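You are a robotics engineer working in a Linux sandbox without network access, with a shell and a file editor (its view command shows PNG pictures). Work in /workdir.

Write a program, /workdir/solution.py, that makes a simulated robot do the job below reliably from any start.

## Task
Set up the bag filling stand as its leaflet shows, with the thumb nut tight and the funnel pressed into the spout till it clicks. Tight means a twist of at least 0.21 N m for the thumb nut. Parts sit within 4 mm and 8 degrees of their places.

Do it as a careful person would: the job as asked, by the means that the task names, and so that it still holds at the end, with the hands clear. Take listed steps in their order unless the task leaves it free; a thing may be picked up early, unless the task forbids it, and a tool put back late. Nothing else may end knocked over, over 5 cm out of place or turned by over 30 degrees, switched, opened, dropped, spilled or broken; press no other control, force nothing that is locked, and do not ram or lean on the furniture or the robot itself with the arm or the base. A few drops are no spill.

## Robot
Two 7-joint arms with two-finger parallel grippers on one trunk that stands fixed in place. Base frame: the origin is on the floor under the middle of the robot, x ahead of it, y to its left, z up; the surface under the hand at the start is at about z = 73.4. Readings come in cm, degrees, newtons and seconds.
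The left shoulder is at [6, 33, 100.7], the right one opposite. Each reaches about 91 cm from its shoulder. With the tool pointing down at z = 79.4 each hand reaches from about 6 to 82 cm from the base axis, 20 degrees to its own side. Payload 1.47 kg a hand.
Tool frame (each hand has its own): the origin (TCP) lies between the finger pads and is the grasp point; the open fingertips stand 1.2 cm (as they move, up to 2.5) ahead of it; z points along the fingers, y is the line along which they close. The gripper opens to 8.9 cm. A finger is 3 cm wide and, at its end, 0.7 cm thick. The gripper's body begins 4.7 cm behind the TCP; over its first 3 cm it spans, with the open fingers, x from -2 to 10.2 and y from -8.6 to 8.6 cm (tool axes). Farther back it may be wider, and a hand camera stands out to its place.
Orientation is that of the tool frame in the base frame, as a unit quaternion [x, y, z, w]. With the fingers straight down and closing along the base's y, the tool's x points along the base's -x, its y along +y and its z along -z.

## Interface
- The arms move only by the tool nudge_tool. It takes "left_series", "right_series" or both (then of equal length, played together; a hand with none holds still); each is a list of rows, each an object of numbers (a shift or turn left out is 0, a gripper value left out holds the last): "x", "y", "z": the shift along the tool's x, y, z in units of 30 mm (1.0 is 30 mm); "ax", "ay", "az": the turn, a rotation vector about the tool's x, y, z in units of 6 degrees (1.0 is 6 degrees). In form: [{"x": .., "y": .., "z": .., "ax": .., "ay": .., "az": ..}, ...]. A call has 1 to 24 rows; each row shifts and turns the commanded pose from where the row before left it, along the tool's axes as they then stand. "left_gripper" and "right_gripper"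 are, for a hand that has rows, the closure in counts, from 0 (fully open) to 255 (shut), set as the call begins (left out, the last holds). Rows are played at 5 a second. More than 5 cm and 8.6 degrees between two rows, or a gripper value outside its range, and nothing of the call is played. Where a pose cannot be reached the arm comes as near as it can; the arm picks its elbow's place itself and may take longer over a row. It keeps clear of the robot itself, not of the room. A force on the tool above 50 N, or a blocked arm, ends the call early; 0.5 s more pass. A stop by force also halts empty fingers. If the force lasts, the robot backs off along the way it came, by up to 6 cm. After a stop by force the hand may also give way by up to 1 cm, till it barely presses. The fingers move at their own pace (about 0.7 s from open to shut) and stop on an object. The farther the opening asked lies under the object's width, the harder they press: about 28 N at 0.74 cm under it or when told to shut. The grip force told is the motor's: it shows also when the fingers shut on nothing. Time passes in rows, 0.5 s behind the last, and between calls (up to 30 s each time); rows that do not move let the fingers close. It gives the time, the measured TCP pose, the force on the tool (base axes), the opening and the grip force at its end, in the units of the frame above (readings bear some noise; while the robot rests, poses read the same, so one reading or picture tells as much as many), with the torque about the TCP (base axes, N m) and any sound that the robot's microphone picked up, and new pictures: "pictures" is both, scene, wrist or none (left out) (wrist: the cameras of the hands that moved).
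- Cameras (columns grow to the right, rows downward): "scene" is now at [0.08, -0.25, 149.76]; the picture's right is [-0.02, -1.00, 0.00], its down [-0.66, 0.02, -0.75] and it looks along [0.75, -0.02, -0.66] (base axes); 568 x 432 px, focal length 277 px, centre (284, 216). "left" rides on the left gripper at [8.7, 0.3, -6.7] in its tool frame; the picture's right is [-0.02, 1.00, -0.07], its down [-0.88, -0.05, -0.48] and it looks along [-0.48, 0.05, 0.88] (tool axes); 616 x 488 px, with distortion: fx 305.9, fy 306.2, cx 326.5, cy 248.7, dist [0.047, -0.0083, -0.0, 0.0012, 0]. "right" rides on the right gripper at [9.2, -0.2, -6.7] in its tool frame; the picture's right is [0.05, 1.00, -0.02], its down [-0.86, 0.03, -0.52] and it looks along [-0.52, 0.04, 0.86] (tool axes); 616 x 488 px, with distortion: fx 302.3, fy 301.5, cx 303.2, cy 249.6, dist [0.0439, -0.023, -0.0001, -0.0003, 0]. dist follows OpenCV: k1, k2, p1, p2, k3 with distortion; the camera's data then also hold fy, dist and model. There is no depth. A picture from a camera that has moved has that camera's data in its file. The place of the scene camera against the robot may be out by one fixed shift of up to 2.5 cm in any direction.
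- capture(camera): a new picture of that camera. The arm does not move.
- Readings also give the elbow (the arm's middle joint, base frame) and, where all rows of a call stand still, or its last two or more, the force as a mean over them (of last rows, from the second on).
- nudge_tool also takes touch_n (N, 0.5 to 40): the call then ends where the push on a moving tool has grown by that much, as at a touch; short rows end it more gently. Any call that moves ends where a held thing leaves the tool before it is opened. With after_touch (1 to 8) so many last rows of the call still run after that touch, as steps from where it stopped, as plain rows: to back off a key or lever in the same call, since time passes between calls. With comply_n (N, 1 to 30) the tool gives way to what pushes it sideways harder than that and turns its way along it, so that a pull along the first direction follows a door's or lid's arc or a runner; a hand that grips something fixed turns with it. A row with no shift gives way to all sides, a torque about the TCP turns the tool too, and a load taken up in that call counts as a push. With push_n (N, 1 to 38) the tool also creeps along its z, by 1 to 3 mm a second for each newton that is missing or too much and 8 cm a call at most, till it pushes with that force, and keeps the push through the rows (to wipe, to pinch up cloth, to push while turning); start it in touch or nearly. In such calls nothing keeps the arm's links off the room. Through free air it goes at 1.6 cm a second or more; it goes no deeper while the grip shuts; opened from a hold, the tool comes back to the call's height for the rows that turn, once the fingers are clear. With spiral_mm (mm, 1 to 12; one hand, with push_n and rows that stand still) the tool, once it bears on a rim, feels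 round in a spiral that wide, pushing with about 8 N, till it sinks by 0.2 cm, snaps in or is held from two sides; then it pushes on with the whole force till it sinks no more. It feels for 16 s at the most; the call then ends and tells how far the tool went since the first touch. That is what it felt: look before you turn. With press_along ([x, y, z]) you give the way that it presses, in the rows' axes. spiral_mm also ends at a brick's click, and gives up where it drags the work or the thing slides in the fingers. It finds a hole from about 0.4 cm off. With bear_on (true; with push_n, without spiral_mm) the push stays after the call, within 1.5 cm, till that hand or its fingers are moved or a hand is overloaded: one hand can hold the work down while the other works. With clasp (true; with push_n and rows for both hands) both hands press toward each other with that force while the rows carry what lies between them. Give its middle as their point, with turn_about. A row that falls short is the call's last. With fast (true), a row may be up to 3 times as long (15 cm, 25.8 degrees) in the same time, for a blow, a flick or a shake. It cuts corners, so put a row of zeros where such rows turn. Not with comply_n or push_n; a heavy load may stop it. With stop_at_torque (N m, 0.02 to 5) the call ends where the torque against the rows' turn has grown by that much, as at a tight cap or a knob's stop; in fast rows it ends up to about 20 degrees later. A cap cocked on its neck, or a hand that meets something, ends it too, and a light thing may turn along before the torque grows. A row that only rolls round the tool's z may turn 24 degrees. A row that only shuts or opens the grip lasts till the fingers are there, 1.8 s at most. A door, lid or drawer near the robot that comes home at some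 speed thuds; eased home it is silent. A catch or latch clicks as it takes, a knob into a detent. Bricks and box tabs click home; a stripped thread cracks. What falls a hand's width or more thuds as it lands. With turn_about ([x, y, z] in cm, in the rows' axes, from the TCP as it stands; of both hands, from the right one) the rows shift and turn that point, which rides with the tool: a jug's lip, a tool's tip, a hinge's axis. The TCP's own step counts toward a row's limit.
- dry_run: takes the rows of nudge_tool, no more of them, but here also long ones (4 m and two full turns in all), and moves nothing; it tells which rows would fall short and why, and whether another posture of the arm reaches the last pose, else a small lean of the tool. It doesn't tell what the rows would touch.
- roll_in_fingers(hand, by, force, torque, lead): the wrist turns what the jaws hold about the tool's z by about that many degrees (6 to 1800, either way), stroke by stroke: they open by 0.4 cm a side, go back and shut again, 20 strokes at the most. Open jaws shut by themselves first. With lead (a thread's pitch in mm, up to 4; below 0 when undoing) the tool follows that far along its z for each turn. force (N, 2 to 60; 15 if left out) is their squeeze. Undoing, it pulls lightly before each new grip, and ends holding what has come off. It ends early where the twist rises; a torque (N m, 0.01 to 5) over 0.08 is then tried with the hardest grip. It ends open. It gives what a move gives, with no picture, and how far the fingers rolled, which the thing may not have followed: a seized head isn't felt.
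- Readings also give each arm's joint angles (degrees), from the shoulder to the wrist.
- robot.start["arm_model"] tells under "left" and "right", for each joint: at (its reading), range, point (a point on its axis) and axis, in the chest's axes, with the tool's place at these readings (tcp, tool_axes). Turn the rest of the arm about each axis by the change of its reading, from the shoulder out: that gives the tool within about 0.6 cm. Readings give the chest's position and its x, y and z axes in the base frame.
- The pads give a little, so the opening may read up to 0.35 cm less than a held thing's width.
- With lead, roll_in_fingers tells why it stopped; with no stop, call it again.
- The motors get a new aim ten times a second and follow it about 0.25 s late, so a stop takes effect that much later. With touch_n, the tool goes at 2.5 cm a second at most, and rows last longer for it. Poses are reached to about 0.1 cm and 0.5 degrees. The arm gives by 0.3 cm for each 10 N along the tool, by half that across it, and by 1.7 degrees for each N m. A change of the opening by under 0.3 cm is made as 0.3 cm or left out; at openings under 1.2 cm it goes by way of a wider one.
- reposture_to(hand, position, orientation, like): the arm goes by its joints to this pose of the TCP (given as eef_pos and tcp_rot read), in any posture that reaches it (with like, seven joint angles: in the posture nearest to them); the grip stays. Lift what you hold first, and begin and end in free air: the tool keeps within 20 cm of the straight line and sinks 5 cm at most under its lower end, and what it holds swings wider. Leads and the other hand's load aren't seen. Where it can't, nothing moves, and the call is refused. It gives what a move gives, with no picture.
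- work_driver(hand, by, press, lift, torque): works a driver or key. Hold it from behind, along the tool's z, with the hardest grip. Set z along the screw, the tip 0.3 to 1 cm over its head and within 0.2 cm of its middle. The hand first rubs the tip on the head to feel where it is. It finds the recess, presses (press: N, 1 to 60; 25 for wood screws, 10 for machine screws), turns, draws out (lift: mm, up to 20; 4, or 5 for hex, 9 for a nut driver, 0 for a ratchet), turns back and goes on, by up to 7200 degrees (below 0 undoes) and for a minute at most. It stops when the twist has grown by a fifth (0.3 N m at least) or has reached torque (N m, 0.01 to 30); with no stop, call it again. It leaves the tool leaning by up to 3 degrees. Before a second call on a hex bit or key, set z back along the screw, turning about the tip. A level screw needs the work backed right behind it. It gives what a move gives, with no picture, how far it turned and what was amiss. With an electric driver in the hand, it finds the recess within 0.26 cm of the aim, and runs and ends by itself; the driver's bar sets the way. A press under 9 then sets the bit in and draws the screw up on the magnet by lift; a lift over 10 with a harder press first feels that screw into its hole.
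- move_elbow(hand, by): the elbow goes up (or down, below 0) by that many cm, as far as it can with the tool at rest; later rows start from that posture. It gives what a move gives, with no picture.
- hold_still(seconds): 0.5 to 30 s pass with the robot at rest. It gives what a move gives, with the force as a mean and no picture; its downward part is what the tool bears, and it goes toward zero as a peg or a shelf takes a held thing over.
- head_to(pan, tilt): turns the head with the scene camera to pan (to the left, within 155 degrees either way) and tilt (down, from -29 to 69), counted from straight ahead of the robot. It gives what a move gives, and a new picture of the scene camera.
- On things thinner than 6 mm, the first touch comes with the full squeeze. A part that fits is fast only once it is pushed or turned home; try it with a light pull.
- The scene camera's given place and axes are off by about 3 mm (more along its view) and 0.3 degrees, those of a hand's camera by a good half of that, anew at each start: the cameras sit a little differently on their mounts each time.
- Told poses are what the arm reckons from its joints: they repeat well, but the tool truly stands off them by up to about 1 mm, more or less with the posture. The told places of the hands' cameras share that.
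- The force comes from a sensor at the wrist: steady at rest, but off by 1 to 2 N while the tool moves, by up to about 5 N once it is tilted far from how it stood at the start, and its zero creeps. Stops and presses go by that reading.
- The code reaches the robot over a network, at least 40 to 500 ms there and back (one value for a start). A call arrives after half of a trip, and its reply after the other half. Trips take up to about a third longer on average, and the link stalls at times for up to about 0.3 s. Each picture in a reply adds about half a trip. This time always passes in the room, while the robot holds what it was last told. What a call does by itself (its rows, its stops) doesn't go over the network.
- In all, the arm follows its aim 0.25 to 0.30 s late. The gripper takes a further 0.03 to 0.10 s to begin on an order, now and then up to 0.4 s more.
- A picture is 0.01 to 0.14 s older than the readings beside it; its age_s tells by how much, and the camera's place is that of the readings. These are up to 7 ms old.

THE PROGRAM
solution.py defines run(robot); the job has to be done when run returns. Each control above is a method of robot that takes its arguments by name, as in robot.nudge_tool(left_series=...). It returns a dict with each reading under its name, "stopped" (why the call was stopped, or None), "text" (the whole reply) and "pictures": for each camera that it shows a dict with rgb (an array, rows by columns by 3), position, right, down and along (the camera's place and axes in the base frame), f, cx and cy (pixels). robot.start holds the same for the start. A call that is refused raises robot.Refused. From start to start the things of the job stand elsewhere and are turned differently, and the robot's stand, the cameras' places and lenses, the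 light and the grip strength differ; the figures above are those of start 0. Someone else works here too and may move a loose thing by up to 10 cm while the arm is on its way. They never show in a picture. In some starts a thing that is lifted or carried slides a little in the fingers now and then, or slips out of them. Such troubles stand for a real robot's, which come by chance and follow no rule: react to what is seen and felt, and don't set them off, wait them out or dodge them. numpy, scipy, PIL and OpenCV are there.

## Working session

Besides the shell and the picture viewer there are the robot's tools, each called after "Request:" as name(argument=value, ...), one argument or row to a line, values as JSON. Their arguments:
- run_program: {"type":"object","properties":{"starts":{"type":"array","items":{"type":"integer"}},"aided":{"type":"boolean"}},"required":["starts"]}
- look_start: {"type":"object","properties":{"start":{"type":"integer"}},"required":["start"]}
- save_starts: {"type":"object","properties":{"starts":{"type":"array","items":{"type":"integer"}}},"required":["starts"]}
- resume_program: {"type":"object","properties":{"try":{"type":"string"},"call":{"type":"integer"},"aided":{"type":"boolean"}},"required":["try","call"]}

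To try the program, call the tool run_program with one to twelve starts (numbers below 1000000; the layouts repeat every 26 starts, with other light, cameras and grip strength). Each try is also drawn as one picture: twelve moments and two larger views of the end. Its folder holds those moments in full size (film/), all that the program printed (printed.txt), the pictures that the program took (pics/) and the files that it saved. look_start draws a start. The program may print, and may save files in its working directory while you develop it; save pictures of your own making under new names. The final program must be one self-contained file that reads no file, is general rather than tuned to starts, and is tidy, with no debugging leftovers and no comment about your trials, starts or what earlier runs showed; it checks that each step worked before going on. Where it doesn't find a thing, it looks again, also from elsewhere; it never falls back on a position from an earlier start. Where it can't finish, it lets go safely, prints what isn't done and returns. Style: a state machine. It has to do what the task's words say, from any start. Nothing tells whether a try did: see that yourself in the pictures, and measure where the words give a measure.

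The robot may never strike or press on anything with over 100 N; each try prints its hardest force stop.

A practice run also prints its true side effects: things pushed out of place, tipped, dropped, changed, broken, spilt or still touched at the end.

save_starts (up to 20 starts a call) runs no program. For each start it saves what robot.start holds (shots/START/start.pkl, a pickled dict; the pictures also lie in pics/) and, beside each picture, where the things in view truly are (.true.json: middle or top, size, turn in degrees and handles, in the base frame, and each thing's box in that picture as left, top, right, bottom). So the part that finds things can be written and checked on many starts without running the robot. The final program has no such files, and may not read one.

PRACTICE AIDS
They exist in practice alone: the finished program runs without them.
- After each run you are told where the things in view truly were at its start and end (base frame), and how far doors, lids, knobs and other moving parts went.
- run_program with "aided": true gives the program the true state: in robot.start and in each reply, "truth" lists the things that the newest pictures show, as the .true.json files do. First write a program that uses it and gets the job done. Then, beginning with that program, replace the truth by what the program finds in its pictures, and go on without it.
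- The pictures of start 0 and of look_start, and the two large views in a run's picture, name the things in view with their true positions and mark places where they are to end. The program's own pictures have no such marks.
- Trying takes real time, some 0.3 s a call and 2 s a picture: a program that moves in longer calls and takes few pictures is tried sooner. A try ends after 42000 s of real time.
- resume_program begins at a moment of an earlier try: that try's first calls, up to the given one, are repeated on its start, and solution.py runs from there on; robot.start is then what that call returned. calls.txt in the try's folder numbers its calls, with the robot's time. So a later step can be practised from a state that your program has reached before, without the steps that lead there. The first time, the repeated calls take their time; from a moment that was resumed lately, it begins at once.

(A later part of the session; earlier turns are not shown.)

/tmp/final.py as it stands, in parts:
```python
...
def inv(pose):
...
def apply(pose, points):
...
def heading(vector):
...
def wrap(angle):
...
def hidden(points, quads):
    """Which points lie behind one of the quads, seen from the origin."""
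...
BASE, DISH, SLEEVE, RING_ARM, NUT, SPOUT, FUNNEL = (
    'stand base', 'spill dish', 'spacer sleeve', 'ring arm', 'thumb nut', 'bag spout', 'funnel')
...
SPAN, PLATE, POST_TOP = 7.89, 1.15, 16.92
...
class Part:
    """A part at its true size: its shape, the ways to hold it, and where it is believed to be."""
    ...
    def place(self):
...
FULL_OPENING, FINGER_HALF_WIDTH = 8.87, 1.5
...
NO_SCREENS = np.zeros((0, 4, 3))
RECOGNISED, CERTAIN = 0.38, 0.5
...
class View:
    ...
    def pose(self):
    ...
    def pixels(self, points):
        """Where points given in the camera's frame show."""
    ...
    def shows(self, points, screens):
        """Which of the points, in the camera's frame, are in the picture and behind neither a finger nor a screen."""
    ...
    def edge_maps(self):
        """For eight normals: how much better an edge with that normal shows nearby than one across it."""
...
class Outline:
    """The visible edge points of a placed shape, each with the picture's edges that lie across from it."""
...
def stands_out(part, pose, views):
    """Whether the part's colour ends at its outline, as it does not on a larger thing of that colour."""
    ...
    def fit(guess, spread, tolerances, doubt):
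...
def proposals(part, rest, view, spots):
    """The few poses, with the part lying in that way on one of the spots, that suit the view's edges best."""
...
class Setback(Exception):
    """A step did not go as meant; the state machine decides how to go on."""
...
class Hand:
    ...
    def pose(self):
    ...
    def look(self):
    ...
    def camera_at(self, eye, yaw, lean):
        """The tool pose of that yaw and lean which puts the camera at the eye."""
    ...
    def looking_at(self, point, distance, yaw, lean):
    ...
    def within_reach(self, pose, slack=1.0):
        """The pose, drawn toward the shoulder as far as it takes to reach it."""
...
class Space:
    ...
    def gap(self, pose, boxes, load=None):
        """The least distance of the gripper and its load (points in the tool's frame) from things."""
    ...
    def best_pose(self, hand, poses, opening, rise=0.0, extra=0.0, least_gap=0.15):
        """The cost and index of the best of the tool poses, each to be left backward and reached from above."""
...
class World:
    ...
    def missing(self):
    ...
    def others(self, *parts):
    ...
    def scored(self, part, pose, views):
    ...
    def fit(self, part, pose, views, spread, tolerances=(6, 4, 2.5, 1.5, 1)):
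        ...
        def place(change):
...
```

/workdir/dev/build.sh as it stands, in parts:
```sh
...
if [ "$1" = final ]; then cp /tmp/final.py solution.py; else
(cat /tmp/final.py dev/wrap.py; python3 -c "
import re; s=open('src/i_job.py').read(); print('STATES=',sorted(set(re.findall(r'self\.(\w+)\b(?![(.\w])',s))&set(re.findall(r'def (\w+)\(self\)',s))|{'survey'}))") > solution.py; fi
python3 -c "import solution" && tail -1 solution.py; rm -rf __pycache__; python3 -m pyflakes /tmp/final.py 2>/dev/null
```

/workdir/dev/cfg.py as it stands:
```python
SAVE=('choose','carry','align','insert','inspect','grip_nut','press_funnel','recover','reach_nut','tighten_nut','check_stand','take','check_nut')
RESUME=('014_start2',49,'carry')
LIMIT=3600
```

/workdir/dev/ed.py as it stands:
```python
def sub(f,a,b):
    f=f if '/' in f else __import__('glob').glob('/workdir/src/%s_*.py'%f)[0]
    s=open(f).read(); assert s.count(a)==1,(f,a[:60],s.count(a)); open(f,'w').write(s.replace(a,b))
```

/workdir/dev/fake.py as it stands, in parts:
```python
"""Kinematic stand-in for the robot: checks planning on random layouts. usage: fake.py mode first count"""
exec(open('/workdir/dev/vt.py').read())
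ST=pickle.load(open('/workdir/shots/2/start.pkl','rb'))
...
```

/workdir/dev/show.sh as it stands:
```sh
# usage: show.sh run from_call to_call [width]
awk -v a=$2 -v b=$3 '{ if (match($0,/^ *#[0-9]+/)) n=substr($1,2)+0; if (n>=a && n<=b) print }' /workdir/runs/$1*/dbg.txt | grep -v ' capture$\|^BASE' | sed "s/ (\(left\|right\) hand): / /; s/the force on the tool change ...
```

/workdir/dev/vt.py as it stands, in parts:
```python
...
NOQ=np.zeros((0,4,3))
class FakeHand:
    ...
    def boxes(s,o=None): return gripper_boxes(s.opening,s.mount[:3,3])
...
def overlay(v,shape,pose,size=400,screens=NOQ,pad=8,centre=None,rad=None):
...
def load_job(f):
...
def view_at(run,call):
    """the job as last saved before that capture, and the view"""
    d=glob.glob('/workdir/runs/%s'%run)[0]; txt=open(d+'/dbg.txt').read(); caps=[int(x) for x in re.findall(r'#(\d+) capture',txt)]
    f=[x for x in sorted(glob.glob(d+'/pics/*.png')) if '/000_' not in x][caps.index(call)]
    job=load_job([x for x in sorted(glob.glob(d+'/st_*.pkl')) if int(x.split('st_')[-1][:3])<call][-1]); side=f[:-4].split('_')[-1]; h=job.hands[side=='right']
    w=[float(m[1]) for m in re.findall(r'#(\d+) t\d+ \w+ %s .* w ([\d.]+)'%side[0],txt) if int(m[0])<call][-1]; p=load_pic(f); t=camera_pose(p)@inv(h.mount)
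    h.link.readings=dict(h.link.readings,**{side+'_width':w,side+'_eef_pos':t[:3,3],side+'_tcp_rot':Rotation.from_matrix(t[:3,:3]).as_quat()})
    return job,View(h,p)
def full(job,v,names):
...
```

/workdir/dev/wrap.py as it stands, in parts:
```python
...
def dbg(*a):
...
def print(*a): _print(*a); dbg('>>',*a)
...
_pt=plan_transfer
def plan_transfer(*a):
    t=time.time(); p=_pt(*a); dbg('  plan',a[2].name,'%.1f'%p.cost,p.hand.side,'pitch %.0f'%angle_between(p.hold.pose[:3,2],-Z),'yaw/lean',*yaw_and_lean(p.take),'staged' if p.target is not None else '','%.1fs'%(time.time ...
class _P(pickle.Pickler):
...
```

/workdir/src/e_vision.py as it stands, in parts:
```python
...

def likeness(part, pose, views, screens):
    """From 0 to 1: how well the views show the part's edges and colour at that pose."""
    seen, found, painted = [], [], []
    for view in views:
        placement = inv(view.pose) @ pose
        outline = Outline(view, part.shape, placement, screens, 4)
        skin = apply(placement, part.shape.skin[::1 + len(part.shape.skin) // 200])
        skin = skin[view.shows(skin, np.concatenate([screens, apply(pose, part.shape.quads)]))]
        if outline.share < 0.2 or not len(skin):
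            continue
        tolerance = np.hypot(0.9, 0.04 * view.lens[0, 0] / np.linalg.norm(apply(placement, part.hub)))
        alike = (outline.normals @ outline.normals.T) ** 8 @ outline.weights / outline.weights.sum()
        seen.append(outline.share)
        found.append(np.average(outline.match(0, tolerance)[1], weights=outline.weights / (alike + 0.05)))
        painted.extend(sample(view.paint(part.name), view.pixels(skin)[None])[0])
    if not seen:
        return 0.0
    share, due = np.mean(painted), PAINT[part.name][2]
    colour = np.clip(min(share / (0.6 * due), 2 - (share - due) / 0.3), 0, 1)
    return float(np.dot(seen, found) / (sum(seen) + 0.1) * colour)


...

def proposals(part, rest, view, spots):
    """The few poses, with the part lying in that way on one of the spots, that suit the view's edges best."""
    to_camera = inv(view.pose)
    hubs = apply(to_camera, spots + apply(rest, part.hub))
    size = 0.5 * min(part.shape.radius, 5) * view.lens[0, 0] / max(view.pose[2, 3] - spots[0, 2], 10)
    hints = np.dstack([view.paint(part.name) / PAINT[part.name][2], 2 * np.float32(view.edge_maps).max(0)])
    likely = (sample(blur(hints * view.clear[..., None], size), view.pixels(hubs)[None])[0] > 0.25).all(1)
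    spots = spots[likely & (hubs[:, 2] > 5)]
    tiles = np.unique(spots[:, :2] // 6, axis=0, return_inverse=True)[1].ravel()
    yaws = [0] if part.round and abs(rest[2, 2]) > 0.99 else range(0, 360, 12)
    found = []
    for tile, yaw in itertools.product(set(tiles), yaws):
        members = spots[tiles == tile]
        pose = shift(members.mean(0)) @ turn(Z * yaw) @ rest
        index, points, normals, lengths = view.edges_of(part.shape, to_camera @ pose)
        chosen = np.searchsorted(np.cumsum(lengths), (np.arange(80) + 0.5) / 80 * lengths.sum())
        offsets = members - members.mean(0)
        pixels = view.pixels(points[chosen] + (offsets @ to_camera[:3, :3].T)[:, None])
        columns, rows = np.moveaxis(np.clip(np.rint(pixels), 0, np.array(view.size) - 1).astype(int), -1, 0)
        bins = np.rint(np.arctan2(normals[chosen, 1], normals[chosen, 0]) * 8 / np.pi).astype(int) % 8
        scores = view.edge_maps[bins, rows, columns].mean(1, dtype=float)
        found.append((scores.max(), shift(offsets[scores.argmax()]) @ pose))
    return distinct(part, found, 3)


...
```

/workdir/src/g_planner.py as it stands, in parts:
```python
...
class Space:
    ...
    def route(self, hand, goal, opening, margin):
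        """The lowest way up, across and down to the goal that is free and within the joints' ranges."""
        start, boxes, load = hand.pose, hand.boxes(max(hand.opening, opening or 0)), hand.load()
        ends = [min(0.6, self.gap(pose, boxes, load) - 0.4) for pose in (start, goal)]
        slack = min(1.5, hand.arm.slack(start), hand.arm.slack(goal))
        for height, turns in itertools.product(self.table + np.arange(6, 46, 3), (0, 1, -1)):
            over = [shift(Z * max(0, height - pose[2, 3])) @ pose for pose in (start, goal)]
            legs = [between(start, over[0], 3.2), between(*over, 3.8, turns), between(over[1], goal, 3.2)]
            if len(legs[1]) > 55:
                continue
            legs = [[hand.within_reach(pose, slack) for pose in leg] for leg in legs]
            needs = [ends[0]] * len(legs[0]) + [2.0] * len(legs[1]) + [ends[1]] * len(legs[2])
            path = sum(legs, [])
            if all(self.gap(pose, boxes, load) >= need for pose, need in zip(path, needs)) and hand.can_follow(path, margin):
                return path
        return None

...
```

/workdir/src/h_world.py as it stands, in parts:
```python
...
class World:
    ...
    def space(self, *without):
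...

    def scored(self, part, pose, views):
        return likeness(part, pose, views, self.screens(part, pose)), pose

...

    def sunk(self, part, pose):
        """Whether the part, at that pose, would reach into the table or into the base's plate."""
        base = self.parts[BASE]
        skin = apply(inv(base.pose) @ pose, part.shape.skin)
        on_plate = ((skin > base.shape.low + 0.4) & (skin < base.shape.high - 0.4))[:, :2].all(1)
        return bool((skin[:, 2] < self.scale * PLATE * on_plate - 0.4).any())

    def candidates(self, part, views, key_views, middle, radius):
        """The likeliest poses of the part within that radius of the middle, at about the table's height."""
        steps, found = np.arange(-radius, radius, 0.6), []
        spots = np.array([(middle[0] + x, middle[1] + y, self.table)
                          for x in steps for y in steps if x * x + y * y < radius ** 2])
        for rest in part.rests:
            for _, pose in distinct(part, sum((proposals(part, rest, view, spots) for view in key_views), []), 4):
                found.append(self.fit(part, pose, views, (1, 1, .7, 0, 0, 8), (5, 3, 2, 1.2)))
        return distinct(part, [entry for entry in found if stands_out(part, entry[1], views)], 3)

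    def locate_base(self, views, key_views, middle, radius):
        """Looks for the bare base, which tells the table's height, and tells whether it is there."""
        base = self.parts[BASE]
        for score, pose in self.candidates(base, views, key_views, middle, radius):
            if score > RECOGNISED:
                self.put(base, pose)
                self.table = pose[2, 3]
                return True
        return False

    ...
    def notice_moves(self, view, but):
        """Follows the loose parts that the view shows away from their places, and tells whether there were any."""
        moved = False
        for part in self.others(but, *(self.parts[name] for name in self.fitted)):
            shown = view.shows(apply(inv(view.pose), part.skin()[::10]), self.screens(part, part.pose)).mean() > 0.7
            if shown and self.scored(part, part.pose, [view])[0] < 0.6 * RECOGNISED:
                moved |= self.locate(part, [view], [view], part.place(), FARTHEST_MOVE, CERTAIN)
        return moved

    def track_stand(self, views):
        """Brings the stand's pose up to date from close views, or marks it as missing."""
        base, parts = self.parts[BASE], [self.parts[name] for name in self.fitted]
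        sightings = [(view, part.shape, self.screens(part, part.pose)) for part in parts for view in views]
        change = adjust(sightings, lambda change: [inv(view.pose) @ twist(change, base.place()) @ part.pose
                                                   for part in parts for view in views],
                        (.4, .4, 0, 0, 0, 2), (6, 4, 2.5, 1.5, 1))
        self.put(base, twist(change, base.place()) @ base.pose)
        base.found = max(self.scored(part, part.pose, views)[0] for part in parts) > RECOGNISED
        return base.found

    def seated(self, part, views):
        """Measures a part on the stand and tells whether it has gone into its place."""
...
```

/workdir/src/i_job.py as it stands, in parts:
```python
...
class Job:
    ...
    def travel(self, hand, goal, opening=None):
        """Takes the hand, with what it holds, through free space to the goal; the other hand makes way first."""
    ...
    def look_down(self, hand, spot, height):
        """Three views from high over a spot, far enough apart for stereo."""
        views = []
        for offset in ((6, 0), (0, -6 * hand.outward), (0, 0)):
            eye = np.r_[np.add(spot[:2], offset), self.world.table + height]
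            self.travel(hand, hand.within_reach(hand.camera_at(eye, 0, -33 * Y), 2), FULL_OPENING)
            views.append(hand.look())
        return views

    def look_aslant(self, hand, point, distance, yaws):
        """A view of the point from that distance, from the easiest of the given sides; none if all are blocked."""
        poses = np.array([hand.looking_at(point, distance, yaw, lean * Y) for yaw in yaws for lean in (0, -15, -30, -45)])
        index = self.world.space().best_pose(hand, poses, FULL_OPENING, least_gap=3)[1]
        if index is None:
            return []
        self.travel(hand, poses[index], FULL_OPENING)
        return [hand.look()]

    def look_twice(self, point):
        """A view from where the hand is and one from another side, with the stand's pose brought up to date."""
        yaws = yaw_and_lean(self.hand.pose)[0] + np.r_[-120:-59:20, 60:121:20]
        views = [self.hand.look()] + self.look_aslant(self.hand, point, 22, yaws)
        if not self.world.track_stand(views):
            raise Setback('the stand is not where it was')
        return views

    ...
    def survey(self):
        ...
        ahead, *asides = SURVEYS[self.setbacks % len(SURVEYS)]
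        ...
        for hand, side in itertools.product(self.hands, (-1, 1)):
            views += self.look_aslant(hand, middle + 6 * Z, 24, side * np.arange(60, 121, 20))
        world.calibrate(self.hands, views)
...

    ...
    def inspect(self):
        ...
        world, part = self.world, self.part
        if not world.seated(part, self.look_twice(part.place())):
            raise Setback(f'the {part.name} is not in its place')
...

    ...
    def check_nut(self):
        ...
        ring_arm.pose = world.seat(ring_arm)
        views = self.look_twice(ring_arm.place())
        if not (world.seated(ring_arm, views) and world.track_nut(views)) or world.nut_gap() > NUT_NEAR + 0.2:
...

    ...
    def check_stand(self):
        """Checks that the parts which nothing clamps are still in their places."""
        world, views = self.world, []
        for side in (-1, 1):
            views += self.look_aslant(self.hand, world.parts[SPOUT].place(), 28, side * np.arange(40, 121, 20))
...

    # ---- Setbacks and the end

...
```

View /workdir/dev/m.png

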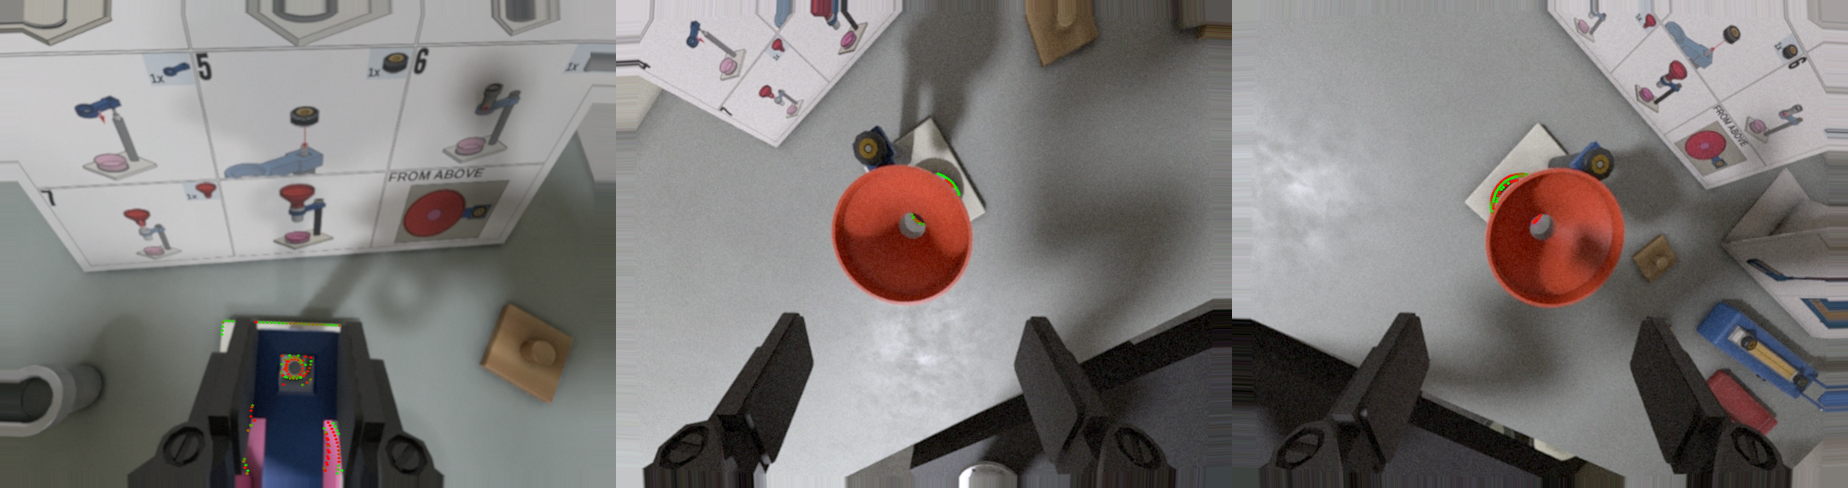

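```bash
cd /workdir && sh dev/show.sh 021_start6 234 410 170 | grep -v 'travel\|^STATE \(approach\|choose\|take\)' | head -70
```

```text
>> Setback: the bag spout has slipped out of the fingers.
STATE recover call 234 real 810
#235 t464 set_opening r rows1 {g: 112} [56.9 -29.2 91.95] F [-0.05 0.41 0.29] T [-0.06 -0.06 0.0] w 4.99 0.1 
#236 t466 move r rows6 {} [56.94 -29.19 96.98] F [0.3 0.5 0.4] T [-0.07 0.03 0.0] w 4.99 0.1 
STATE search call 236 real 812
locate False bag spout like 0.09 bag spout err [ 4.29  7.57 13.44] tilt 0.8/83 3.4s
locate False bag spout like 0.08 bag spout err [ 4.29  7.57 13.44] tilt 0.8/83 3.5s
locate False bag spout like 0.00 bag spout err [ 4.29  7.57 13.44] tilt 0.8/83 3.4s
locate False bag spout like 0.13 bag spout err [ 4.29  7.57 13.44] tilt 0.8/83 3.9s
locate False bag spout like 0.00 bag spout err [ 4.29  7.57 13.44] tilt 0.8/83 3.6s
locate False bag spout like 0.12 bag spout err [ 4.29  7.57 13.44] tilt 0.8/83 3.5s
>> Setback: the bag spout is not in sight.
STATE recover call 279 real 900
#280 t553 set_opening r rows1 {g: 0} [38.39 -35.22 93.47] F [0.1 0.28 0.25] T [-0.07 0.01 -0.02] w 8.87 0.2 
#281 t555 move r rows5 {} [35.64 -35.17 97.67] F [0.2 -0.2 -0.1] T [-0.03 0.0 0.01] w 8.87 0.1 
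STATE search call 281 real 904
locate False bag spout like 0.05 bag spout err [ 4.29  7.57 13.44] tilt 0.8/83 3.8s
locate False bag spout like 0.11 bag spout err [ 4.29  7.57 13.44] tilt 0.8/83 3.9s
locate False bag spout like 0.02 bag spout err [ 4.29  7.57 13.44] tilt 0.8/83 3.0s
locate False bag spout like 0.09 bag spout err [ 4.29  7.57 13.44] tilt 0.8/83 4.0s
locate False bag spout like 0.05 bag spout err [ 4.29  7.57 13.44] tilt 0.8/83 3.4s
locate True bag spout like 0.42 bag spout err [ 0.07 -1.89  0.1 ] tilt 83.0/83 3.9s
plan bag spout 6.9 right pitch 40 yaw/lean 58.612371187614336 [ 36.71 -22.4    0.  ]  0.4s
locate False bag spout like 0.27 bag spout err [-0.11 -1.68  0.1 ] tilt 83.0/83 0.7s
track False bag spout like 0.27 bag spout err [-0.11 -1.68  0.1 ] tilt 83.0/83 0.8s
>> Setback: the bag spout is not where it was.
STATE recover call 325 real 992
#326 t644 set_opening r rows1 {g: 22} [48.48 -45.46 86.2] F [0.3 0.35 -0.01] T [-0.06 0.0 0.04] w 8.09 0.1 
#327 t646 move r rows5 {} [46.71 -48.4 89.82] F [0.4 0.6 0.3] T [-0.11 0.03 0.03] w 8.09 0.0 
STATE search call 327 real 995
locate False bag spout like 0.33 bag spout err [-0.11 -1.68  0.1 ] tilt 83.0/83 3.4s
locate False bag spout like 0.16 bag spout err [-0.11 -1.68  0.1 ] tilt 83.0/83 3.9s
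locate False bag spout like 0.14 bag spout err [-0.11 -1.68  0.1 ] tilt 83.0/83 3.0s
locate False bag spout like 0.22 bag spout err [-0.11 -1.68  0.1 ] tilt 83.0/83 3.7s
locate False bag spout like 0.16 bag spout err [-0.11 -1.68  0.1 ] tilt 83.0/83 3.4s
locate True bag spout like 0.39 bag spout err [ 0.1 -1.9  0.1] tilt 83.0/83 3.8s
plan bag spout 7.6 right pitch 50 yaw/lean -119.00790017572444 [ 28.86 -16.     0.  ]  0.4s
locate True bag spout like 0.64 bag spout err [0.05 0.04 0.1 ] tilt 83.0/83 0.8s
track True bag spout like 0.64 bag spout err [0.05 0.04 0.1 ] tilt 83.0/83 0.9s
plan bag spout 7.7 right pitch 40 yaw/lean 72.33496600829322 [ 34.79 -28.22   0.  ]  0.4s
track True bag spout like 0.57 bag spout err [ 0.05 -0.01  0.1 ] tilt 83.0/83 0.0s
track True bag spout like 0.59 bag spout err [ 0.03 -0.03  0.1 ] tilt 83.0/83 0.0s
#385 t773 move r rows5 {'touch_n': 4} [50.2 -40.47 76.56] F [-0.1 0.3 -0.1] T [-0.05 -0.04 0.02] w 6.61 0.0 
#386 t774 move r rows1 {} [50.26 -40.63 76.68] F [0.0 0.3 0.0] T [-0.05 -0.05 0.02] w 6.61 0.1 
#387 t775 move r rows1 {} [50.21 -40.62 76.55] F [0.0 0.6 -0.1] T [-0.08 -0.05 0.0] w 6.61 0.1 
#388 t776 move r rows1 {} [50.37 -40.54 76.58] F [-0.2 0.4 0.2] T [-0.09 -0.05 -0.01] w 6.61 0.0 
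#389 t778 set_opening r rows1 {g: 255} [50.32 -40.59 76.69] F [-0.38 0.09 2.16] T [-0.05 -0.01 0.03] w 4.44 27.5 
#390 t780 move r rows4 {'touch_n': 8} [50.31 -40.54 79.56] F [0.3 0.3 -0.9] T [-0.07 0.01 0.05] w 4.35 25.5 
STATE carry call 390 real 1114
held 0.48 d [-0.01 -0.01  0.11] [-2.19  1.45  0.53] bag spout err [-0.1  -0.04  0.1 ] tilt 85.2/86 0.2s
STATE align call 393 real 1123
held 0.71 d [-0.09 -0.02  0.08] [-0.28  0.77  0.12] bag spout err [-0.02 -0.14  0.19] tilt 1.6/1 0.2s
track_stand True stand base like 0.00 stand base err [-0.08 -0.1   0.05] tilt 0.0/0 yaw -127.8/-128.0 0.1s
#395 t790 move r rows5 {} [64.98 -20.82 96.73] F [-0.1 0.5 -0.3] T [-0.08 -0.07 0.06] w 4.35 25.0 
held 0.72 d [-0.02 -0.    0.02] [-0.02  0.09  0.06] bag spout err [-0.01 -0.1   0.09] tilt 1.2/1 0.2s
track_stand True stand base like 0.00 stand base err [-0.07 -0.1   0.05] tilt 0.0/0 yaw -127.6/-128.0 0.1s
STATE insert call 396 real 1127
#397 t796 move r rows20 {'touch_n': 4} [65.04 -20.85 91.15] F [-0.1 0.3 1.0] T [-0.08 -0.13 0.04] w 4.35 24.5 {'stopped': '20 TOUCH'}
#398 t797 set_opening r rows1 {g: 87} [65.04 -20.85 91.15] F [-0.21 0.51 0.55] T [-0.07 -0.09 0.05] w 5.83 0.0 
#399 t798 move r rows5 {} [66.04 -24.08 94.84] F [-0.2 0.5 0.2] T [-0.06 -0.08 0.05] w 5.83 0.2 
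STATE inspect call 399 real 1135
track_stand True stand base like 0.53 stand base err [-0.04 -0.04  0.05] tilt 0.0/0 yaw -127.3/-128.0 0.2s
seated True bag spout like 0.76 bag spout err [-0.03  0.03 -0.  ] tilt 0.4/0 0.0s offset [ 0.11  0.08 -0.17]
>> The bag spout is in its place.
plan funnel 0.0 right pitch 0 yaw/lean 31.64645908109465 [ 0. -0.  0.]  0.0s
track True funnel like 0.63 funnel err [-0.    0.06  0.07] tilt 0.0/0 0.1s
track True funnel like 0.74 funnel err [-0.05  0.06  0.07] tilt 0.0/0 0.1s
#407 t812 move r rows6 {'touch_n': 4} [47.64 -8.14 80.94] F [0.1 0.3 0.2] T [-0.06 -0.04 0.01] w 2.52 0.2 
#408 t813 move r rows1 {} [47.52 -8.26 80.79] F [0.2 0.2 0.2] T [-0.03 -0.03 0.01] w 2.52 0.1 
#409 t814 move r rows1 {} [47.57 -8.23 80.97] F [0.1 0.4 0.4] T [-0.06 -0.03 0.01] w 2.52 0.1 
```

```bash
cd /workdir && cat > /tmp/t1.py <<'E'
exec(open('/workdir/dev/vt.py').read())
txt=open('runs/021_start6/dbg.txt').read(); seg=txt[txt.index('STATE search'):]; caps=[int(x) for x in re.findall(r'#(\d+) capture',seg)[:3]]
V=[view_at('021_start6',c)[1] for c in caps]
job=load_job(glob.glob('runs/021_start6/st_384_take.pkl')[0]); w=job.world; p=w.parts[SPOUT]; T=p.pose.copy()
print('true',p.place(),T[:3,2],w.scored(p,T,V)[0],[w.scored(p,T,[v])[0] for v in V])
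steps=np.arange(-28,28,.6); m=(52,-29)
spots=np.array([(m[0]+x,m[1]+y,w.table) for x in steps for y in steps if x*x+y*y<28**2])
for v in V[-2:]:
    for s,q in proposals(p,p.rests[1],v,spots):
        s2,q2=w.fit(p,q,V,(1,1,.7,0,0,8),(5,3,2,1.2)); print('%.2f'%s,apply(q,p.hub),q[:3,2],'-> %.2f'%s2,apply(q2,p.hub),q2[:3,2])
cv2.imwrite('/workdir/dev/m.png',np.hstack([full(job,V[2],[SPOUT]),overlay(V[2],p.shape,T,488,NOQ,20)]))
E
python3 /tmp/t1.py
```

```text
true [ 52.53 -36.83  74.4 ] [-0.43 -0.9   0.12] 0.6023458954009135 [0.5238339496962927, 0.5774818762337208, 0.5962044247452882]
0.65 [ 73.2 -14.4  74.4] [-0.4   0.91  0.12] -> 0.09 [ 73.38 -14.38  74.32] [-0.38  0.92  0.12]
0.65 [ 58.8 -14.4  74.4] [ 0.74 -0.66  0.12] -> 0.26 [ 59.28 -14.26  74.16] [ 0.74 -0.66  0.12]
0.62 [ 68.4 -26.4  74.4] [0.58 0.8  0.12] -> 0.38 [ 68.45 -26.76  74.03] [0.57 0.81 0.12]
0.64 [ 67.2 -25.8  74.4] [-0.4   0.91  0.12] -> 0.30 [ 67.32 -25.71  74.52] [-0.36  0.92  0.12]
0.60 [ 72.6 -10.2  74.4] [-0.74  0.66  0.12] -> 0.01 [ 72.88 -10.49  74.4 ] [-0.75  0.65  0.12]
0.56 [ 51.6 -35.4  74.4] [ 0.94 -0.31  0.12] -> 0.31 [ 51.35 -35.56  73.92] [ 0.91 -0.4   0.12]
bag spout share 1.00 len 288 like 0.60
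```

View /workdir/dev/m.png

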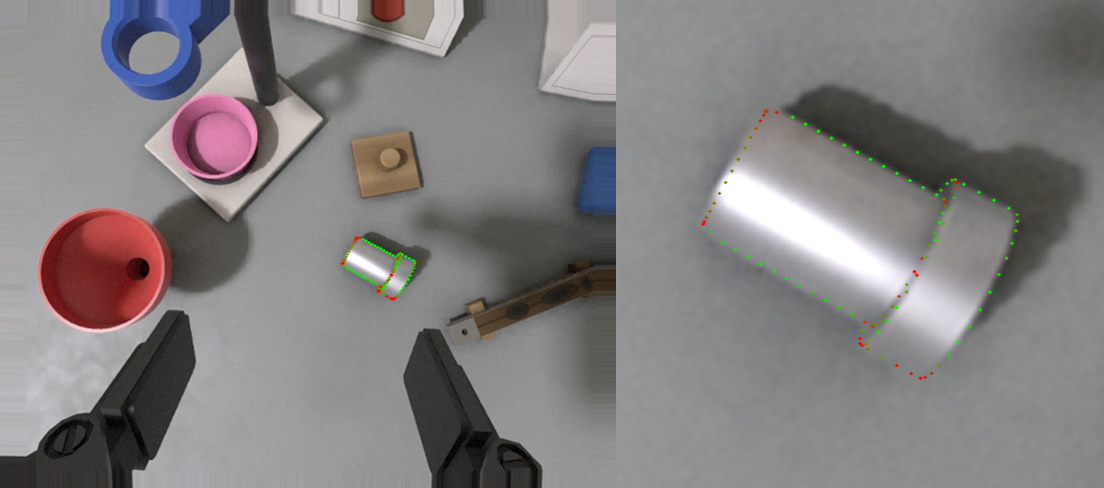

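```bash
cd /workdir && cat > /tmp/e.py <<'E'
exec(open('dev/ed.py').read())
sub('e','''def likeness(part, pose, views, screens):''','''def balanced(normals, lengths):
    """Weights for edge points, such that long edges in one direction do not outweigh all the others."""
    return lengths / ((normals @ normals.T) ** 8 @ lengths / lengths.sum() + 0.05)


def likeness(part, pose, views, screens):''')
sub('e','''        alike = (outline.normals @ outline.normals.T) ** 8 @ outline.weights / outline.weights.sum()
''','')
sub('e','weights=outline.weights / (alike + 0.05)))','weights=balanced(outline.normals, outline.weights)))')
sub('e','def proposals(part, rest, view, spots):','def proposals(part, rest, spots, view, edge_maps):')
sub('e','2 * np.float32(view.edge_maps).max(0)','2 * np.float32(edge_maps).max(0)')
sub('e','''        chosen = np.searchsorted(np.cumsum(lengths), (np.arange(80) + 0.5) / 80 * lengths.sum())
''','''        weights = np.cumsum(balanced(normals, lengths))
        chosen = np.searchsorted(weights, (np.arange(80) + 0.5) / 80 * weights[-1])
''')
sub('e','scores = view.edge_maps[bins','scores = edge_maps[bins')
sub('e','    return distinct(part, found, 3)\n','    return distinct(part, found, 3 if len(yaws) == 1 else 8)\n')
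sub('h','''        for rest in part.rests:
            for _, pose in distinct(part, sum((proposals(part, rest, view, spots) for view in key_views), []), 4):
''','''        pictures = [(view, self.unexplained(part, view)) for view in key_views]
        for rest in part.rests:
            for _, pose in distinct(part, sum((proposals(part, rest, spots, *picture) for picture in pictures), []), 8):
''')
sub('h','''    def candidates(self''','''    def unexplained(self, part, view):
        """The view's edge maps without the edges of the other parts."""
        known = np.zeros_like(view.clear)
        for other in self.others(part):
            columns, rows = np.int32(Outline(view, other.shape, inv(view.pose) @ other.pose, NO_SCREENS, 1).pixels.T)
            known[rows, columns] = 1
        return view.edge_maps * (cv2.dilate(known, np.ones((9, 9))) == 0)

    def candidates(self''')
E
python3 /tmp/e.py; cat > dev/t_search.py <<'E'
"""replays the first search of a run: RUN[:n-th search]"""
exec(open('/workdir/dev/vt.py').read())
for a in sys.argv[1:]:
    run,n=(a+':0').split(':')[:2]; txt=open('runs/%s/dbg.txt'%run).read(); seg=txt.split('STATE search')[1+int(n)].split('STATE')[0]; caps=[int(x) for x in re.findall(r'#(\d+) capture',seg)]
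    print(run,re.findall(r'locate \w+ .*',seg)[-1])
    for k in range(0,min(len(caps),9),3):
        job,v=view_at(run,caps[k]); V=[v]+[view_at(run,c)[1] for c in caps[k+1:k+3]]; w=job.world; p=w.missing()[0]; q=w.parts[p.name]=Part(p.name,w.scale); q.pose=p.pose; p=q; t=time.time()
        C=w.candidates(p,V,V[-2:],V[-1].pose[:3,3],28)
        print('  %.1fs'%(time.time()-t),' | '.join('%.2f %s %s'%(s,apply(q,p.hub),q[:3,2]) for s,q in C))
E
python3 dev/t_search.py 021_start6 021_start6:1 021_start6:2 021_start27 021_start29 021_start31 021_start31:1 021_start35 021_start35:1 2>&1 | sed 's/  */ /g' | cut -c1-200
```

```text
021_start6 locate False bag spout like 0.12 bag spout err [ 4.29 7.57 13.44] tilt 0.8/83 3.5s
 5.6s 0.64 [ 52.53 -36.74 74.48] [-0.43 -0.9 0.12] | 0.28 [ 55.32 -37.2 73.83] [-0.88 0.45 0.12] | 0.25 [ 53.47 -36.09 75.52] [-0. -0. -1.]
 5.6s 0.32 [ 84.83 -25.03 75.94] [ 0. -0. -1.] | 0.29 [ 81.71 -37.65 74.13] [-0.59 -0.8 0.12] | 0.25 [ 85.66 -25.16 75.11] [0. 0. 1.]
 5.0s 0.28 [86.06 -9.64 74.12] [0.36 0.92 0.12] | 0.27 [ 53.66 -17.65 74.66] [-0.86 0.49 0.12] | 0.23 [87.95 -4.05 73.65] [-0.22 -0.97 0.12]
021_start6 locate True bag spout like 0.42 bag spout err [ 0.07 -1.89 0.1 ] tilt 83.0/83 3.9s
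 6.1s 0.45 [ 53.32 -37.03 74.64] [-0.4 -0.91 0.12] | 0.27 [ 53.62 -36.17 75.67] [ 0. -0. -1.] | 0.25 [ 53.24 -35.28 75.41] [0. 0. 1.]
 6.5s 0.39 [ 85.06 -24.99 75.45] [-0. -0. -1.] | 0.32 [ 84.95 -24.78 75.49] [0. 0. 1.] | 0.29 [ 82.97 -37.76 74.72] [-0.3 -0.95 0.12]
 5.3s 0.35 [86.23 -9.23 74. ] [-0.29 -0.95 0.12] | 0.31 [85.91 -9.33 74.49] [0.41 0.91 0.12] | 0.23 [89.06 -3.63 74.25] [-0.39 -0.91 0.12]
021_start6 locate True bag spout like 0.39 bag spout err [ 0.1 -1.9 0.1] tilt 83.0/83 3.8s
 5.5s 0.58 [ 52.54 -36.8 74.44] [-0.41 -0.9 0.12] | 0.37 [ 53.27 -38.95 74.8 ] [-0.48 -0.87 0.12] | 0.30 [ 53.45 -37.01 74.56] [0.52 0.84 0.12]
 5.8s 0.36 [ 84.94 -25.04 75.73] [-0. -0. -1.] | 0.31 [ 83.71 -22.03 74.37] [0.28 0.95 0.12] | 0.29 [ 83.3 -35.62 75.76] [-0.4 -0.91 0.12]
 5.0s 0.30 [85.92 -9.51 74.3 ] [0.37 0.92 0.12] | 0.21 [86.04 -9.45 74.55] [-0.14 -0.98 0.12] | 0.20 [ 82.8 -13.79 75.55] [0. 0. 1.]
021_start27 locate True bag spout like 0.61 bag spout err [ 0.01 -0.07 -0.05] tilt 83.0/83 3.9s
 6.1s 0.61 [60.1 6.23 75.39] [-0.23 -0.97 0.12] | 0.33 [61.19 4.25 75.02] [-0.28 -0.95 0.12] | 0.30 [61.04 6.02 74.96] [0.37 0.92 0.12]
021_start29 locate True bag spout like 0.83 bag spout err [ 0.04 0.05 -0.09] tilt 0.0/0 3.5s
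 5.9s 0.84 [44.84 -0.45 76.37] [0. 0. 1.] | 0.44 [44.85 -0.48 75.82] [-0. -0. -1.] | 0.26 [46.78 -3.15 75.18] [-0.59 0.8 0.12]
021_start31 locate True ring arm like 0.70 ring arm err [-0.07 0.08 -0.09] tilt 0.0/0 yaw -147.5/-148.0 1.6s
 2.6s 0.71 [52.13 30.75 74.26] [0. 0. 1.] | 0.48 [50.81 30.26 74.24] [0. 0. 1.] | 0.46 [53.1 31.69 74.22] [0. 0. 1.]
021_start31 locate True ring arm like 0.73 ring arm err [ 0. 0.16 -0.09] tilt 0.0/0 yaw -148.1/-148.0 1.4s
 2.7s 0.73 [52.1 30.75 74.29] [0. 0. 1.] | 0.52 [53.04 31.64 74.24] [0. 0. 1.] | 0.50 [50.83 30.29 74.23] [0. 0. 1.]
021_start35 locate True ring arm like 0.69 ring arm err [-0.05 0.03 -0.1 ] tilt 0.0/0 yaw -97.4/-97.0 1.6s
 2.9s 0.47 [42.87 -9.51 74.31] [0. 0. 1.] | 0.46 [ 41.92 -12.83 74.35] [0. 0. 1.] | 0.45 [42.46 -8.48 74.35] [0. 0. 1.]
021_start35 locate True bag spout like 0.82 bag spout err [-0.04 0.07 -0.06] tilt 0.0/0 3.5s
 5.5s 0.82 [53.06 -0.84 76.8 ] [0. 0. 1.] | 0.49 [53.01 -0.83 76.47] [ 0. -0. -1.] | 0.31 [53.54 -1.53 75.38] [-0.33 0.94 0.12]
```

```bash
cd /workdir && cat > /tmp/t1.py <<'E'
exec(open('/workdir/dev/vt.py').read())
run='021_start35'
txt=open('runs/%s/dbg.txt'%run).read(); seg=txt[txt.index('STATE search'):]; caps=[int(x) for x in re.findall(r'#(\d+) capture',seg)[:3]]
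V=[view_at(run,c)[1] for c in caps]
job=load_job([f for f in sorted(glob.glob('runs/%s/st_*.pkl'%run)) if int(f.split('st_')[-1][:3])>=caps[-1]][0]); w=job.world; p=w.parts[RING_ARM]; T=p.pose.copy()
print('true',p.place(),heading(T[:3,0]),w.scored(p,T,V)[0],[w.scored(p,T,[v])[0] for v in V])
steps=np.arange(-28,28,.6); m=V[-1].pose[:2,3]
spots=np.array([(m[0]+x,m[1]+y,w.table) for x in steps for y in steps if x*x+y*y<28**2])
for v in V[-2:]:
    for s,q in proposals(p,p.rests[0],spots,v,w.unexplained(p,v)):
        s2,q2=w.fit(p,q,V,(1,1,.7,0,0,8),(5,3,2,1.2)); s3,q3=w.fit(p,q,V,(1,1,0,0,0,8),(8,5,3,2,1.2)); print('%.2f'%s,apply(q,p.hub),round(heading(q[:3,0])),'-> %.2f'%s2,apply(q2,p.hub),round(heading(q2[:3,0])),'%.2f'%s3)
cv2.imwrite('/workdir/dev/m.png',np.hstack([full(job,v,[RING_ARM]) for v in V[1:]]))
E
python3 /tmp/t1.py
```

```text
true [ 42.95 -10.77  74.3 ] -7.38324856233293 0.6875374475948856 [0.6487521858888946, 0.6064002738560271, 0.6824530743861191]
0.75 [ 43.12 -10.74  74.3 ] 0 -> 0.69 [ 42.95 -10.77  74.37] -7 0.69
0.67 [ 42.52 -12.54  74.3 ] -24 -> 0.21 [ 42.46 -12.63  74.51] -23 0.22
0.66 [ 41.32 -13.14  74.3 ] -48 -> 0.46 [ 41.92 -12.83  74.35] -46 0.47
0.60 [ 39.52 -13.74  74.3 ] -84 -> 0.45 [ 39.85 -13.79  74.34] -84 0.45
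0.60 [42.52 -8.94 74.3 ] 24 -> 0.46 [42.81 -9.25 74.32] 18 0.47
0.57 [40.72 -7.74 74.3 ] 60 -> 0.18 [40.52 -7.8  74.16] 59 0.44
0.55 [ 38.32 -13.14  74.3 ] -108 -> 0.46 [ 38.29 -13.59  74.33] -110 0.46
0.53 [ 44.32 -10.74  74.3 ] 168 -> 0.24 [ 44.27 -10.92  74.19] 172 0.24
0.79 [ 43.12 -11.34  74.3 ] 0 -> 0.34 [ 43.16 -11.33  73.65] -1 0.69
0.66 [42.52 -9.54 74.3 ] 12 -> 0.47 [42.87 -9.51 74.31] 14 0.47
0.64 [ 42.52 -12.54  74.3 ] -24 -> 0.21 [ 42.46 -12.63  74.51] -23 0.22
0.58 [42.52 -8.34 74.3 ] 36 -> 0.45 [42.46 -8.48 74.35] 32 0.45
0.56 [ 44.32 -10.74  74.3 ] 168 -> 0.24 [ 44.27 -10.92  74.19] 172 0.24
0.56 [41.32 -7.74 74.3 ] 48 -> 0.43 [41.65 -7.58 74.33] 52 0.43
0.55 [ 38.32 -13.14  74.3 ] -108 -> 0.46 [ 38.29 -13.59  74.33] -110 0.46
0.55 [ 40.12 -13.74  74.3 ] -72 -> 0.45 [ 40.34 -13.7   74.33] -76 0.45
ring arm share 1.00 len 771 like 0.61
ring arm share 1.00 len 693 like 0.68
```

View /workdir/dev/m.png

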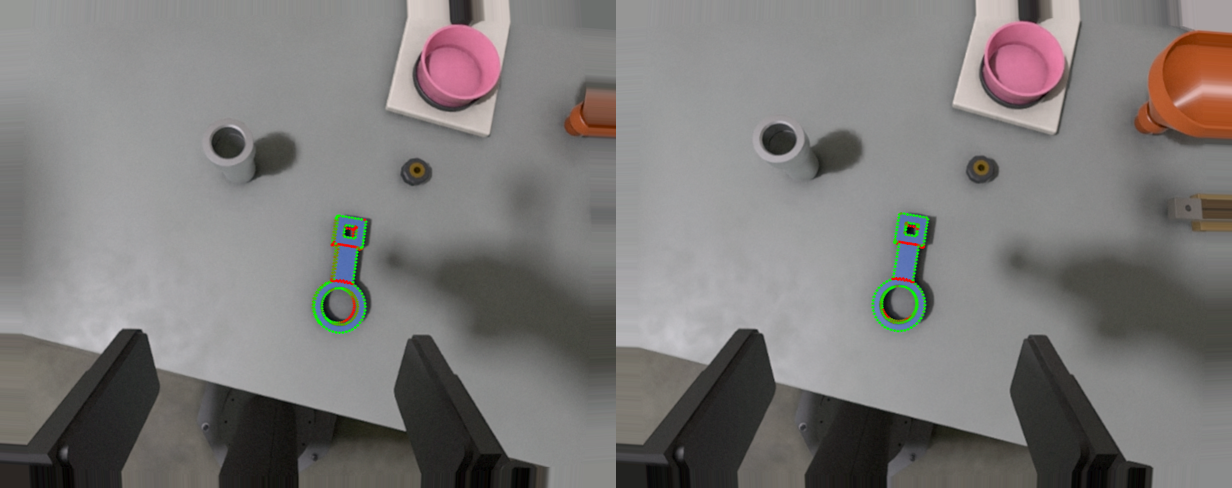

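```bash
cd /workdir && cat > /tmp/e.py <<'E'
exec(open('dev/ed.py').read())
s=open('src/h_world.py').read()
a=s.index('    def candidates(self'); b=s.index('    def locate_base')
s=s[:a]+'''    def candidates(self, part, views, key_views, middle, radius):
        """The likeliest poses of the part within that radius of the middle, on the table or on the base's plate."""
        steps, found = np.arange(-radius, radius, 0.6), []
        spots = np.array([(middle[0] + x, middle[1] + y, self.table)
                          for x in steps for y in steps if x * x + y * y < radius ** 2])
        if part.name != BASE:
            spots[:, 2] = self.ground(spots)
        for view in key_views:
            edge_maps = self.unexplained(part, view)
            found += [self.fit(part, pose, [view], (1, 1, .7 * (part.name == BASE), 0, 0, 8), (8, 5, 3, 2, 1.2))
                      for rest in part.rests for _, pose in proposals(part, rest, spots, view, edge_maps)]
        found = [self.fit(part, pose, views, (1, 1, .7, 0, 0, 8), (5, 3, 2, 1.2)) for _, pose in distinct(part, found, 8)]
        return distinct(part, [entry for entry in found if stands_out(part, entry[1], views)], 3)

'''+s[b:]
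open('src/h_world.py','w').write(s)
sub('h','''    def sunk(self, part, pose):
        """Whether the part, at that pose, would reach into the table or into the base's plate."""
        base = self.parts[BASE]
        skin = apply(inv(base.pose) @ pose, part.shape.skin)
        on_plate = ((skin > base.shape.low + 0.4) & (skin < base.shape.high - 0.4))[:, :2].all(1)
        return bool((skin[:, 2] < self.scale * PLATE * on_plate - 0.4).any())
''','''    def ground(self, points):
        """The height of the table, or of the base's plate, under each point."""
        base = self.parts[BASE]
        over_plate = abs(apply(inv(base.pose), points) - base.shape.middle) < base.shape.high - base.shape.middle - 0.4
        return self.table + self.scale * PLATE * over_plate[:, :2].all(1)

    def sunk(self, part, pose):
        skin = apply(pose, part.shape.skin)
        return bool((skin[:, 2] < self.ground(skin) - 0.4).any())
''')
sub('h','''    def scored(self, part, pose, views):''','''    def in_sight(self, part, views):
        """The largest share of the part that one of the views would show."""
        screens = self.screens(part, part.pose)
        return max((view.shows(apply(inv(view.pose), part.skin()[::7]), screens).mean() for view in views), default=0)

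    def scored(self, part, pose, views):''')
sub('h','''            shown = view.shows(apply(inv(view.pose), part.skin()[::10]), self.screens(part, part.pose)).mean() > 0.7
            if shown and self.scored(part, part.pose, [view])[0] < 0.6 * RECOGNISED:
''','''            if self.in_sight(part, [view]) > 0.7 and self.scored(part, part.pose, [view])[0] < 0.6 * RECOGNISED:
''')
sub('h','''        base.found = max(self.scored(part, part.pose, views)[0] for part in parts) > RECOGNISED
''','''        base.found = (any(self.scored(part, part.pose, views)[0] > RECOGNISED for part in parts)
                      or all(self.in_sight(part, views) < 0.4 for part in parts))
''')
sub('g','''        slack = min(1.5,''','''        if ends[1] < -0.7:
            return None
        slack = min(1.5,''')
sub('i','''        views = []
        for offset in ((6, 0), (0, -6 * hand.outward), (0, 0)):
            eye = np.r_[np.add(spot[:2], offset), self.world.table + height]
            self.travel(hand, hand.within_reach(hand.camera_at(eye, 0, -33 * Y), 2), FULL_OPENING)
            views.append(hand.look())
''','''        space, views = self.world.space(), []
        for offset in ((6, 0), (0, -6 * hand.outward), (0, 0)):
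            for rise in range(0, 12, 2):
                eye = np.r_[np.add(spot[:2], offset), space.table + height + rise]
                pose = hand.within_reach(hand.camera_at(eye, 0, -33 * Y), 2)
                if space.gap(pose, hand.boxes(FULL_OPENING)) > 2.5:
                    break
            self.travel(hand, pose, FULL_OPENING)
            views.append(hand.look())
''')
sub('i','''    def look_aslant(self, hand, point, distance, yaws):
        """A view of the point from that distance, from the easiest of the given sides; none if all are blocked."""
        poses = np.array([hand.looking_at(point, distance, yaw, lean * Y) for yaw in yaws for lean in (0, -15, -30, -45)])
        index = self.world.space().best_pose(hand, poses, FULL_OPENING, least_gap=3)[1]
''','''    def look_aslant(self, hand, part, distance, yaws):
        """A view of the part from about that distance, from the best of the given sides; none if all are blocked."""
        middle, screens = apply(part.pose, part.shape.middle), self.world.screens(part, part.pose)
        poses = np.array([hand.looking_at(middle, distance + more, yaw, lean * Y)
                          for more in (0, 8) for yaw in yaws for lean in (0, -15, -30, -45)])
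        costs = [8 * hidden(part.skin()[::20] - eye, screens - eye).mean() + np.linalg.norm(eye - middle) / 4
                 for eye in (poses @ hand.mount)[:, :3, 3]]
        index = self.world.space().best_pose(hand, poses, FULL_OPENING, extra=np.array(costs), least_gap=3)[1]
''')
sub('i','''    def look_twice(self, point):''','''    def look_twice(self, part):''')
sub('i','self.look_aslant(self.hand, point, 22, yaws)','self.look_aslant(self.hand, part, 22, yaws)')
sub('i','self.look_aslant(hand, middle + 6 * Z, 24,','self.look_aslant(hand, world.parts[BASE], 23,')
sub('i','self.look_twice(part.place())','self.look_twice(part)')
sub('i','self.look_twice(ring_arm.place())','self.look_twice(ring_arm)')
s=open('src/i_job.py').read()
a=s.index('        world, views = self.world, []\n        for side in (-1, 1):'); b=s.index('    # ---- Setbacks and the end')
s=s[:a]+'''        world, parts = self.world, [self.world.parts[FUNNEL], self.world.parts[DISH]]
        views = [view for part, side in zip(parts, (-1, 1))
                 for view in self.look_aslant(self.hand, part, 28, side * np.arange(20, 121, 20))]
        if not world.track_stand(views):
            raise Setback('the stand is not where it was')
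        for part in parts:
            if world.in_sight(part, views) > 0.6 and not world.seated(part, views):
                world.fitted.remove(part.name)
                self.funnel_clicked &= part.name != FUNNEL
                raise Setback(f'the {part.name} is no longer in its place')
        return None

'''+s[b:]
open('src/i_job.py','w').write(s)
sub('dev/wrap.py',"p=_pt(*a); dbg(","p=_pt(*a); p.hand and dbg(")
E
python3 /tmp/e.py; python3 dev/t_search.py 021_start6 021_start6:1 021_start6:2 021_start27 021_start29 021_start31 021_start35 021_start35:1 2>&1 | sed 's/  */ /g' | cut -c1-110 | grep -v '^0'; grep -n 'View\|def look\|likeness\|World\.' dev/fake.py | cut -c1-200
```

```text
 5.4s 0.38 [ 53.32 -36.98 74.96] [-0.4 -0.91 0.12] | 0.27 [ 55.33 -37.19 73.82] [-0.89 0.45 0.12] | 0.25 [ 53.
 5.9s 0.33 [ 84.85 -24.98 75.92] [ 0. -0. -1.] | 0.30 [ 86.49 -26. 74.36] [ 0.94 -0.31 0.12] | 0.27 [ 81.64 -3
 5.0s 0.29 [86.63 -9.95 74.11] [0.38 0.92 0.12] | 0.28 [ 53.63 -17.87 74.57] [-0.88 0.45 0.12] | 0.26 [86.53 -
 5.9s 0.58 [ 52.57 -36.73 74.52] [-0.43 -0.9 0.12] | 0.27 [ 53.62 -36.17 75.68] [ 0. -0. -1.] | 0.27 [ 53.38 -
 6.4s 0.39 [ 85.04 -24.98 75.48] [ 0. -0. -1.] | 0.32 [ 84.97 -24.78 75.46] [0. 0. 1.] | 0.30 [ 82.97 -37.76 7
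 5.5s 0.35 [86.19 -9.21 74.09] [-0.3 -0.95 0.12] | 0.26 [86.22 -8.8 74.13] [0.37 0.92 0.12] | 0.22 [88.98 -3.5
 5.6s 0.53 [ 52.56 -36.82 74.5 ] [-0.39 -0.91 0.12] | 0.38 [ 53.29 -38.95 74.8 ] [-0.48 -0.87 0.12] | 0.33 [ 5
 6.2s 0.37 [ 84.92 -25.06 75.76] [-0. -0. -1.] | 0.32 [ 83.63 -22.01 74.55] [0.26 0.96 0.12] | 0.30 [ 81.13 -4
 5.3s 0.30 [85.98 -9.55 74.29] [0.38 0.92 0.12] | 0.26 [86.51 -9.1 74.01] [-0.14 -0.98 0.12] | 0.22 [87.61 -3.
 6.8s 0.61 [60.1 6.23 75.39] [-0.23 -0.97 0.12] | 0.34 [61.06 4.29 74.87] [-0.32 -0.94 0.12] | 0.30 [61.04 6.0
 6.2s 0.84 [44.84 -0.44 76.37] [0. 0. 1.] | 0.45 [44.85 -0.48 75.82] [-0. -0. -1.] | 0.25 [46.75 -3.11 75.29] 
 3.0s 0.71 [52.13 30.75 74.26] [0. 0. 1.] | 0.47 [50.95 30.28 74.24] [0. 0. 1.] | 0.46 [53.09 31.69 74.22] [0.
 3.6s 0.69 [ 42.95 -10.77 74.37] [0. 0. 1.] | 0.47 [ 42.25 -12.46 74.31] [0. 0. 1.] | 0.47 [42.88 -9.53 74.31]
 5.7s 0.82 [53.06 -0.84 76.8 ] [0. 0. 1.] | 0.49 [53.01 -0.83 76.47] [-0. -0. -1.] | 0.30 [53.55 -1.56 75.44] 
48:World.locate_base=_lb; World.locate=World.track=_lo; World.seated=_se; World.track_nut=_tn; World.map_clutter=_mc
49:World.calibrate=World.track_stand=lambda *a:True; World.notice_moves=lambda *a:False
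```

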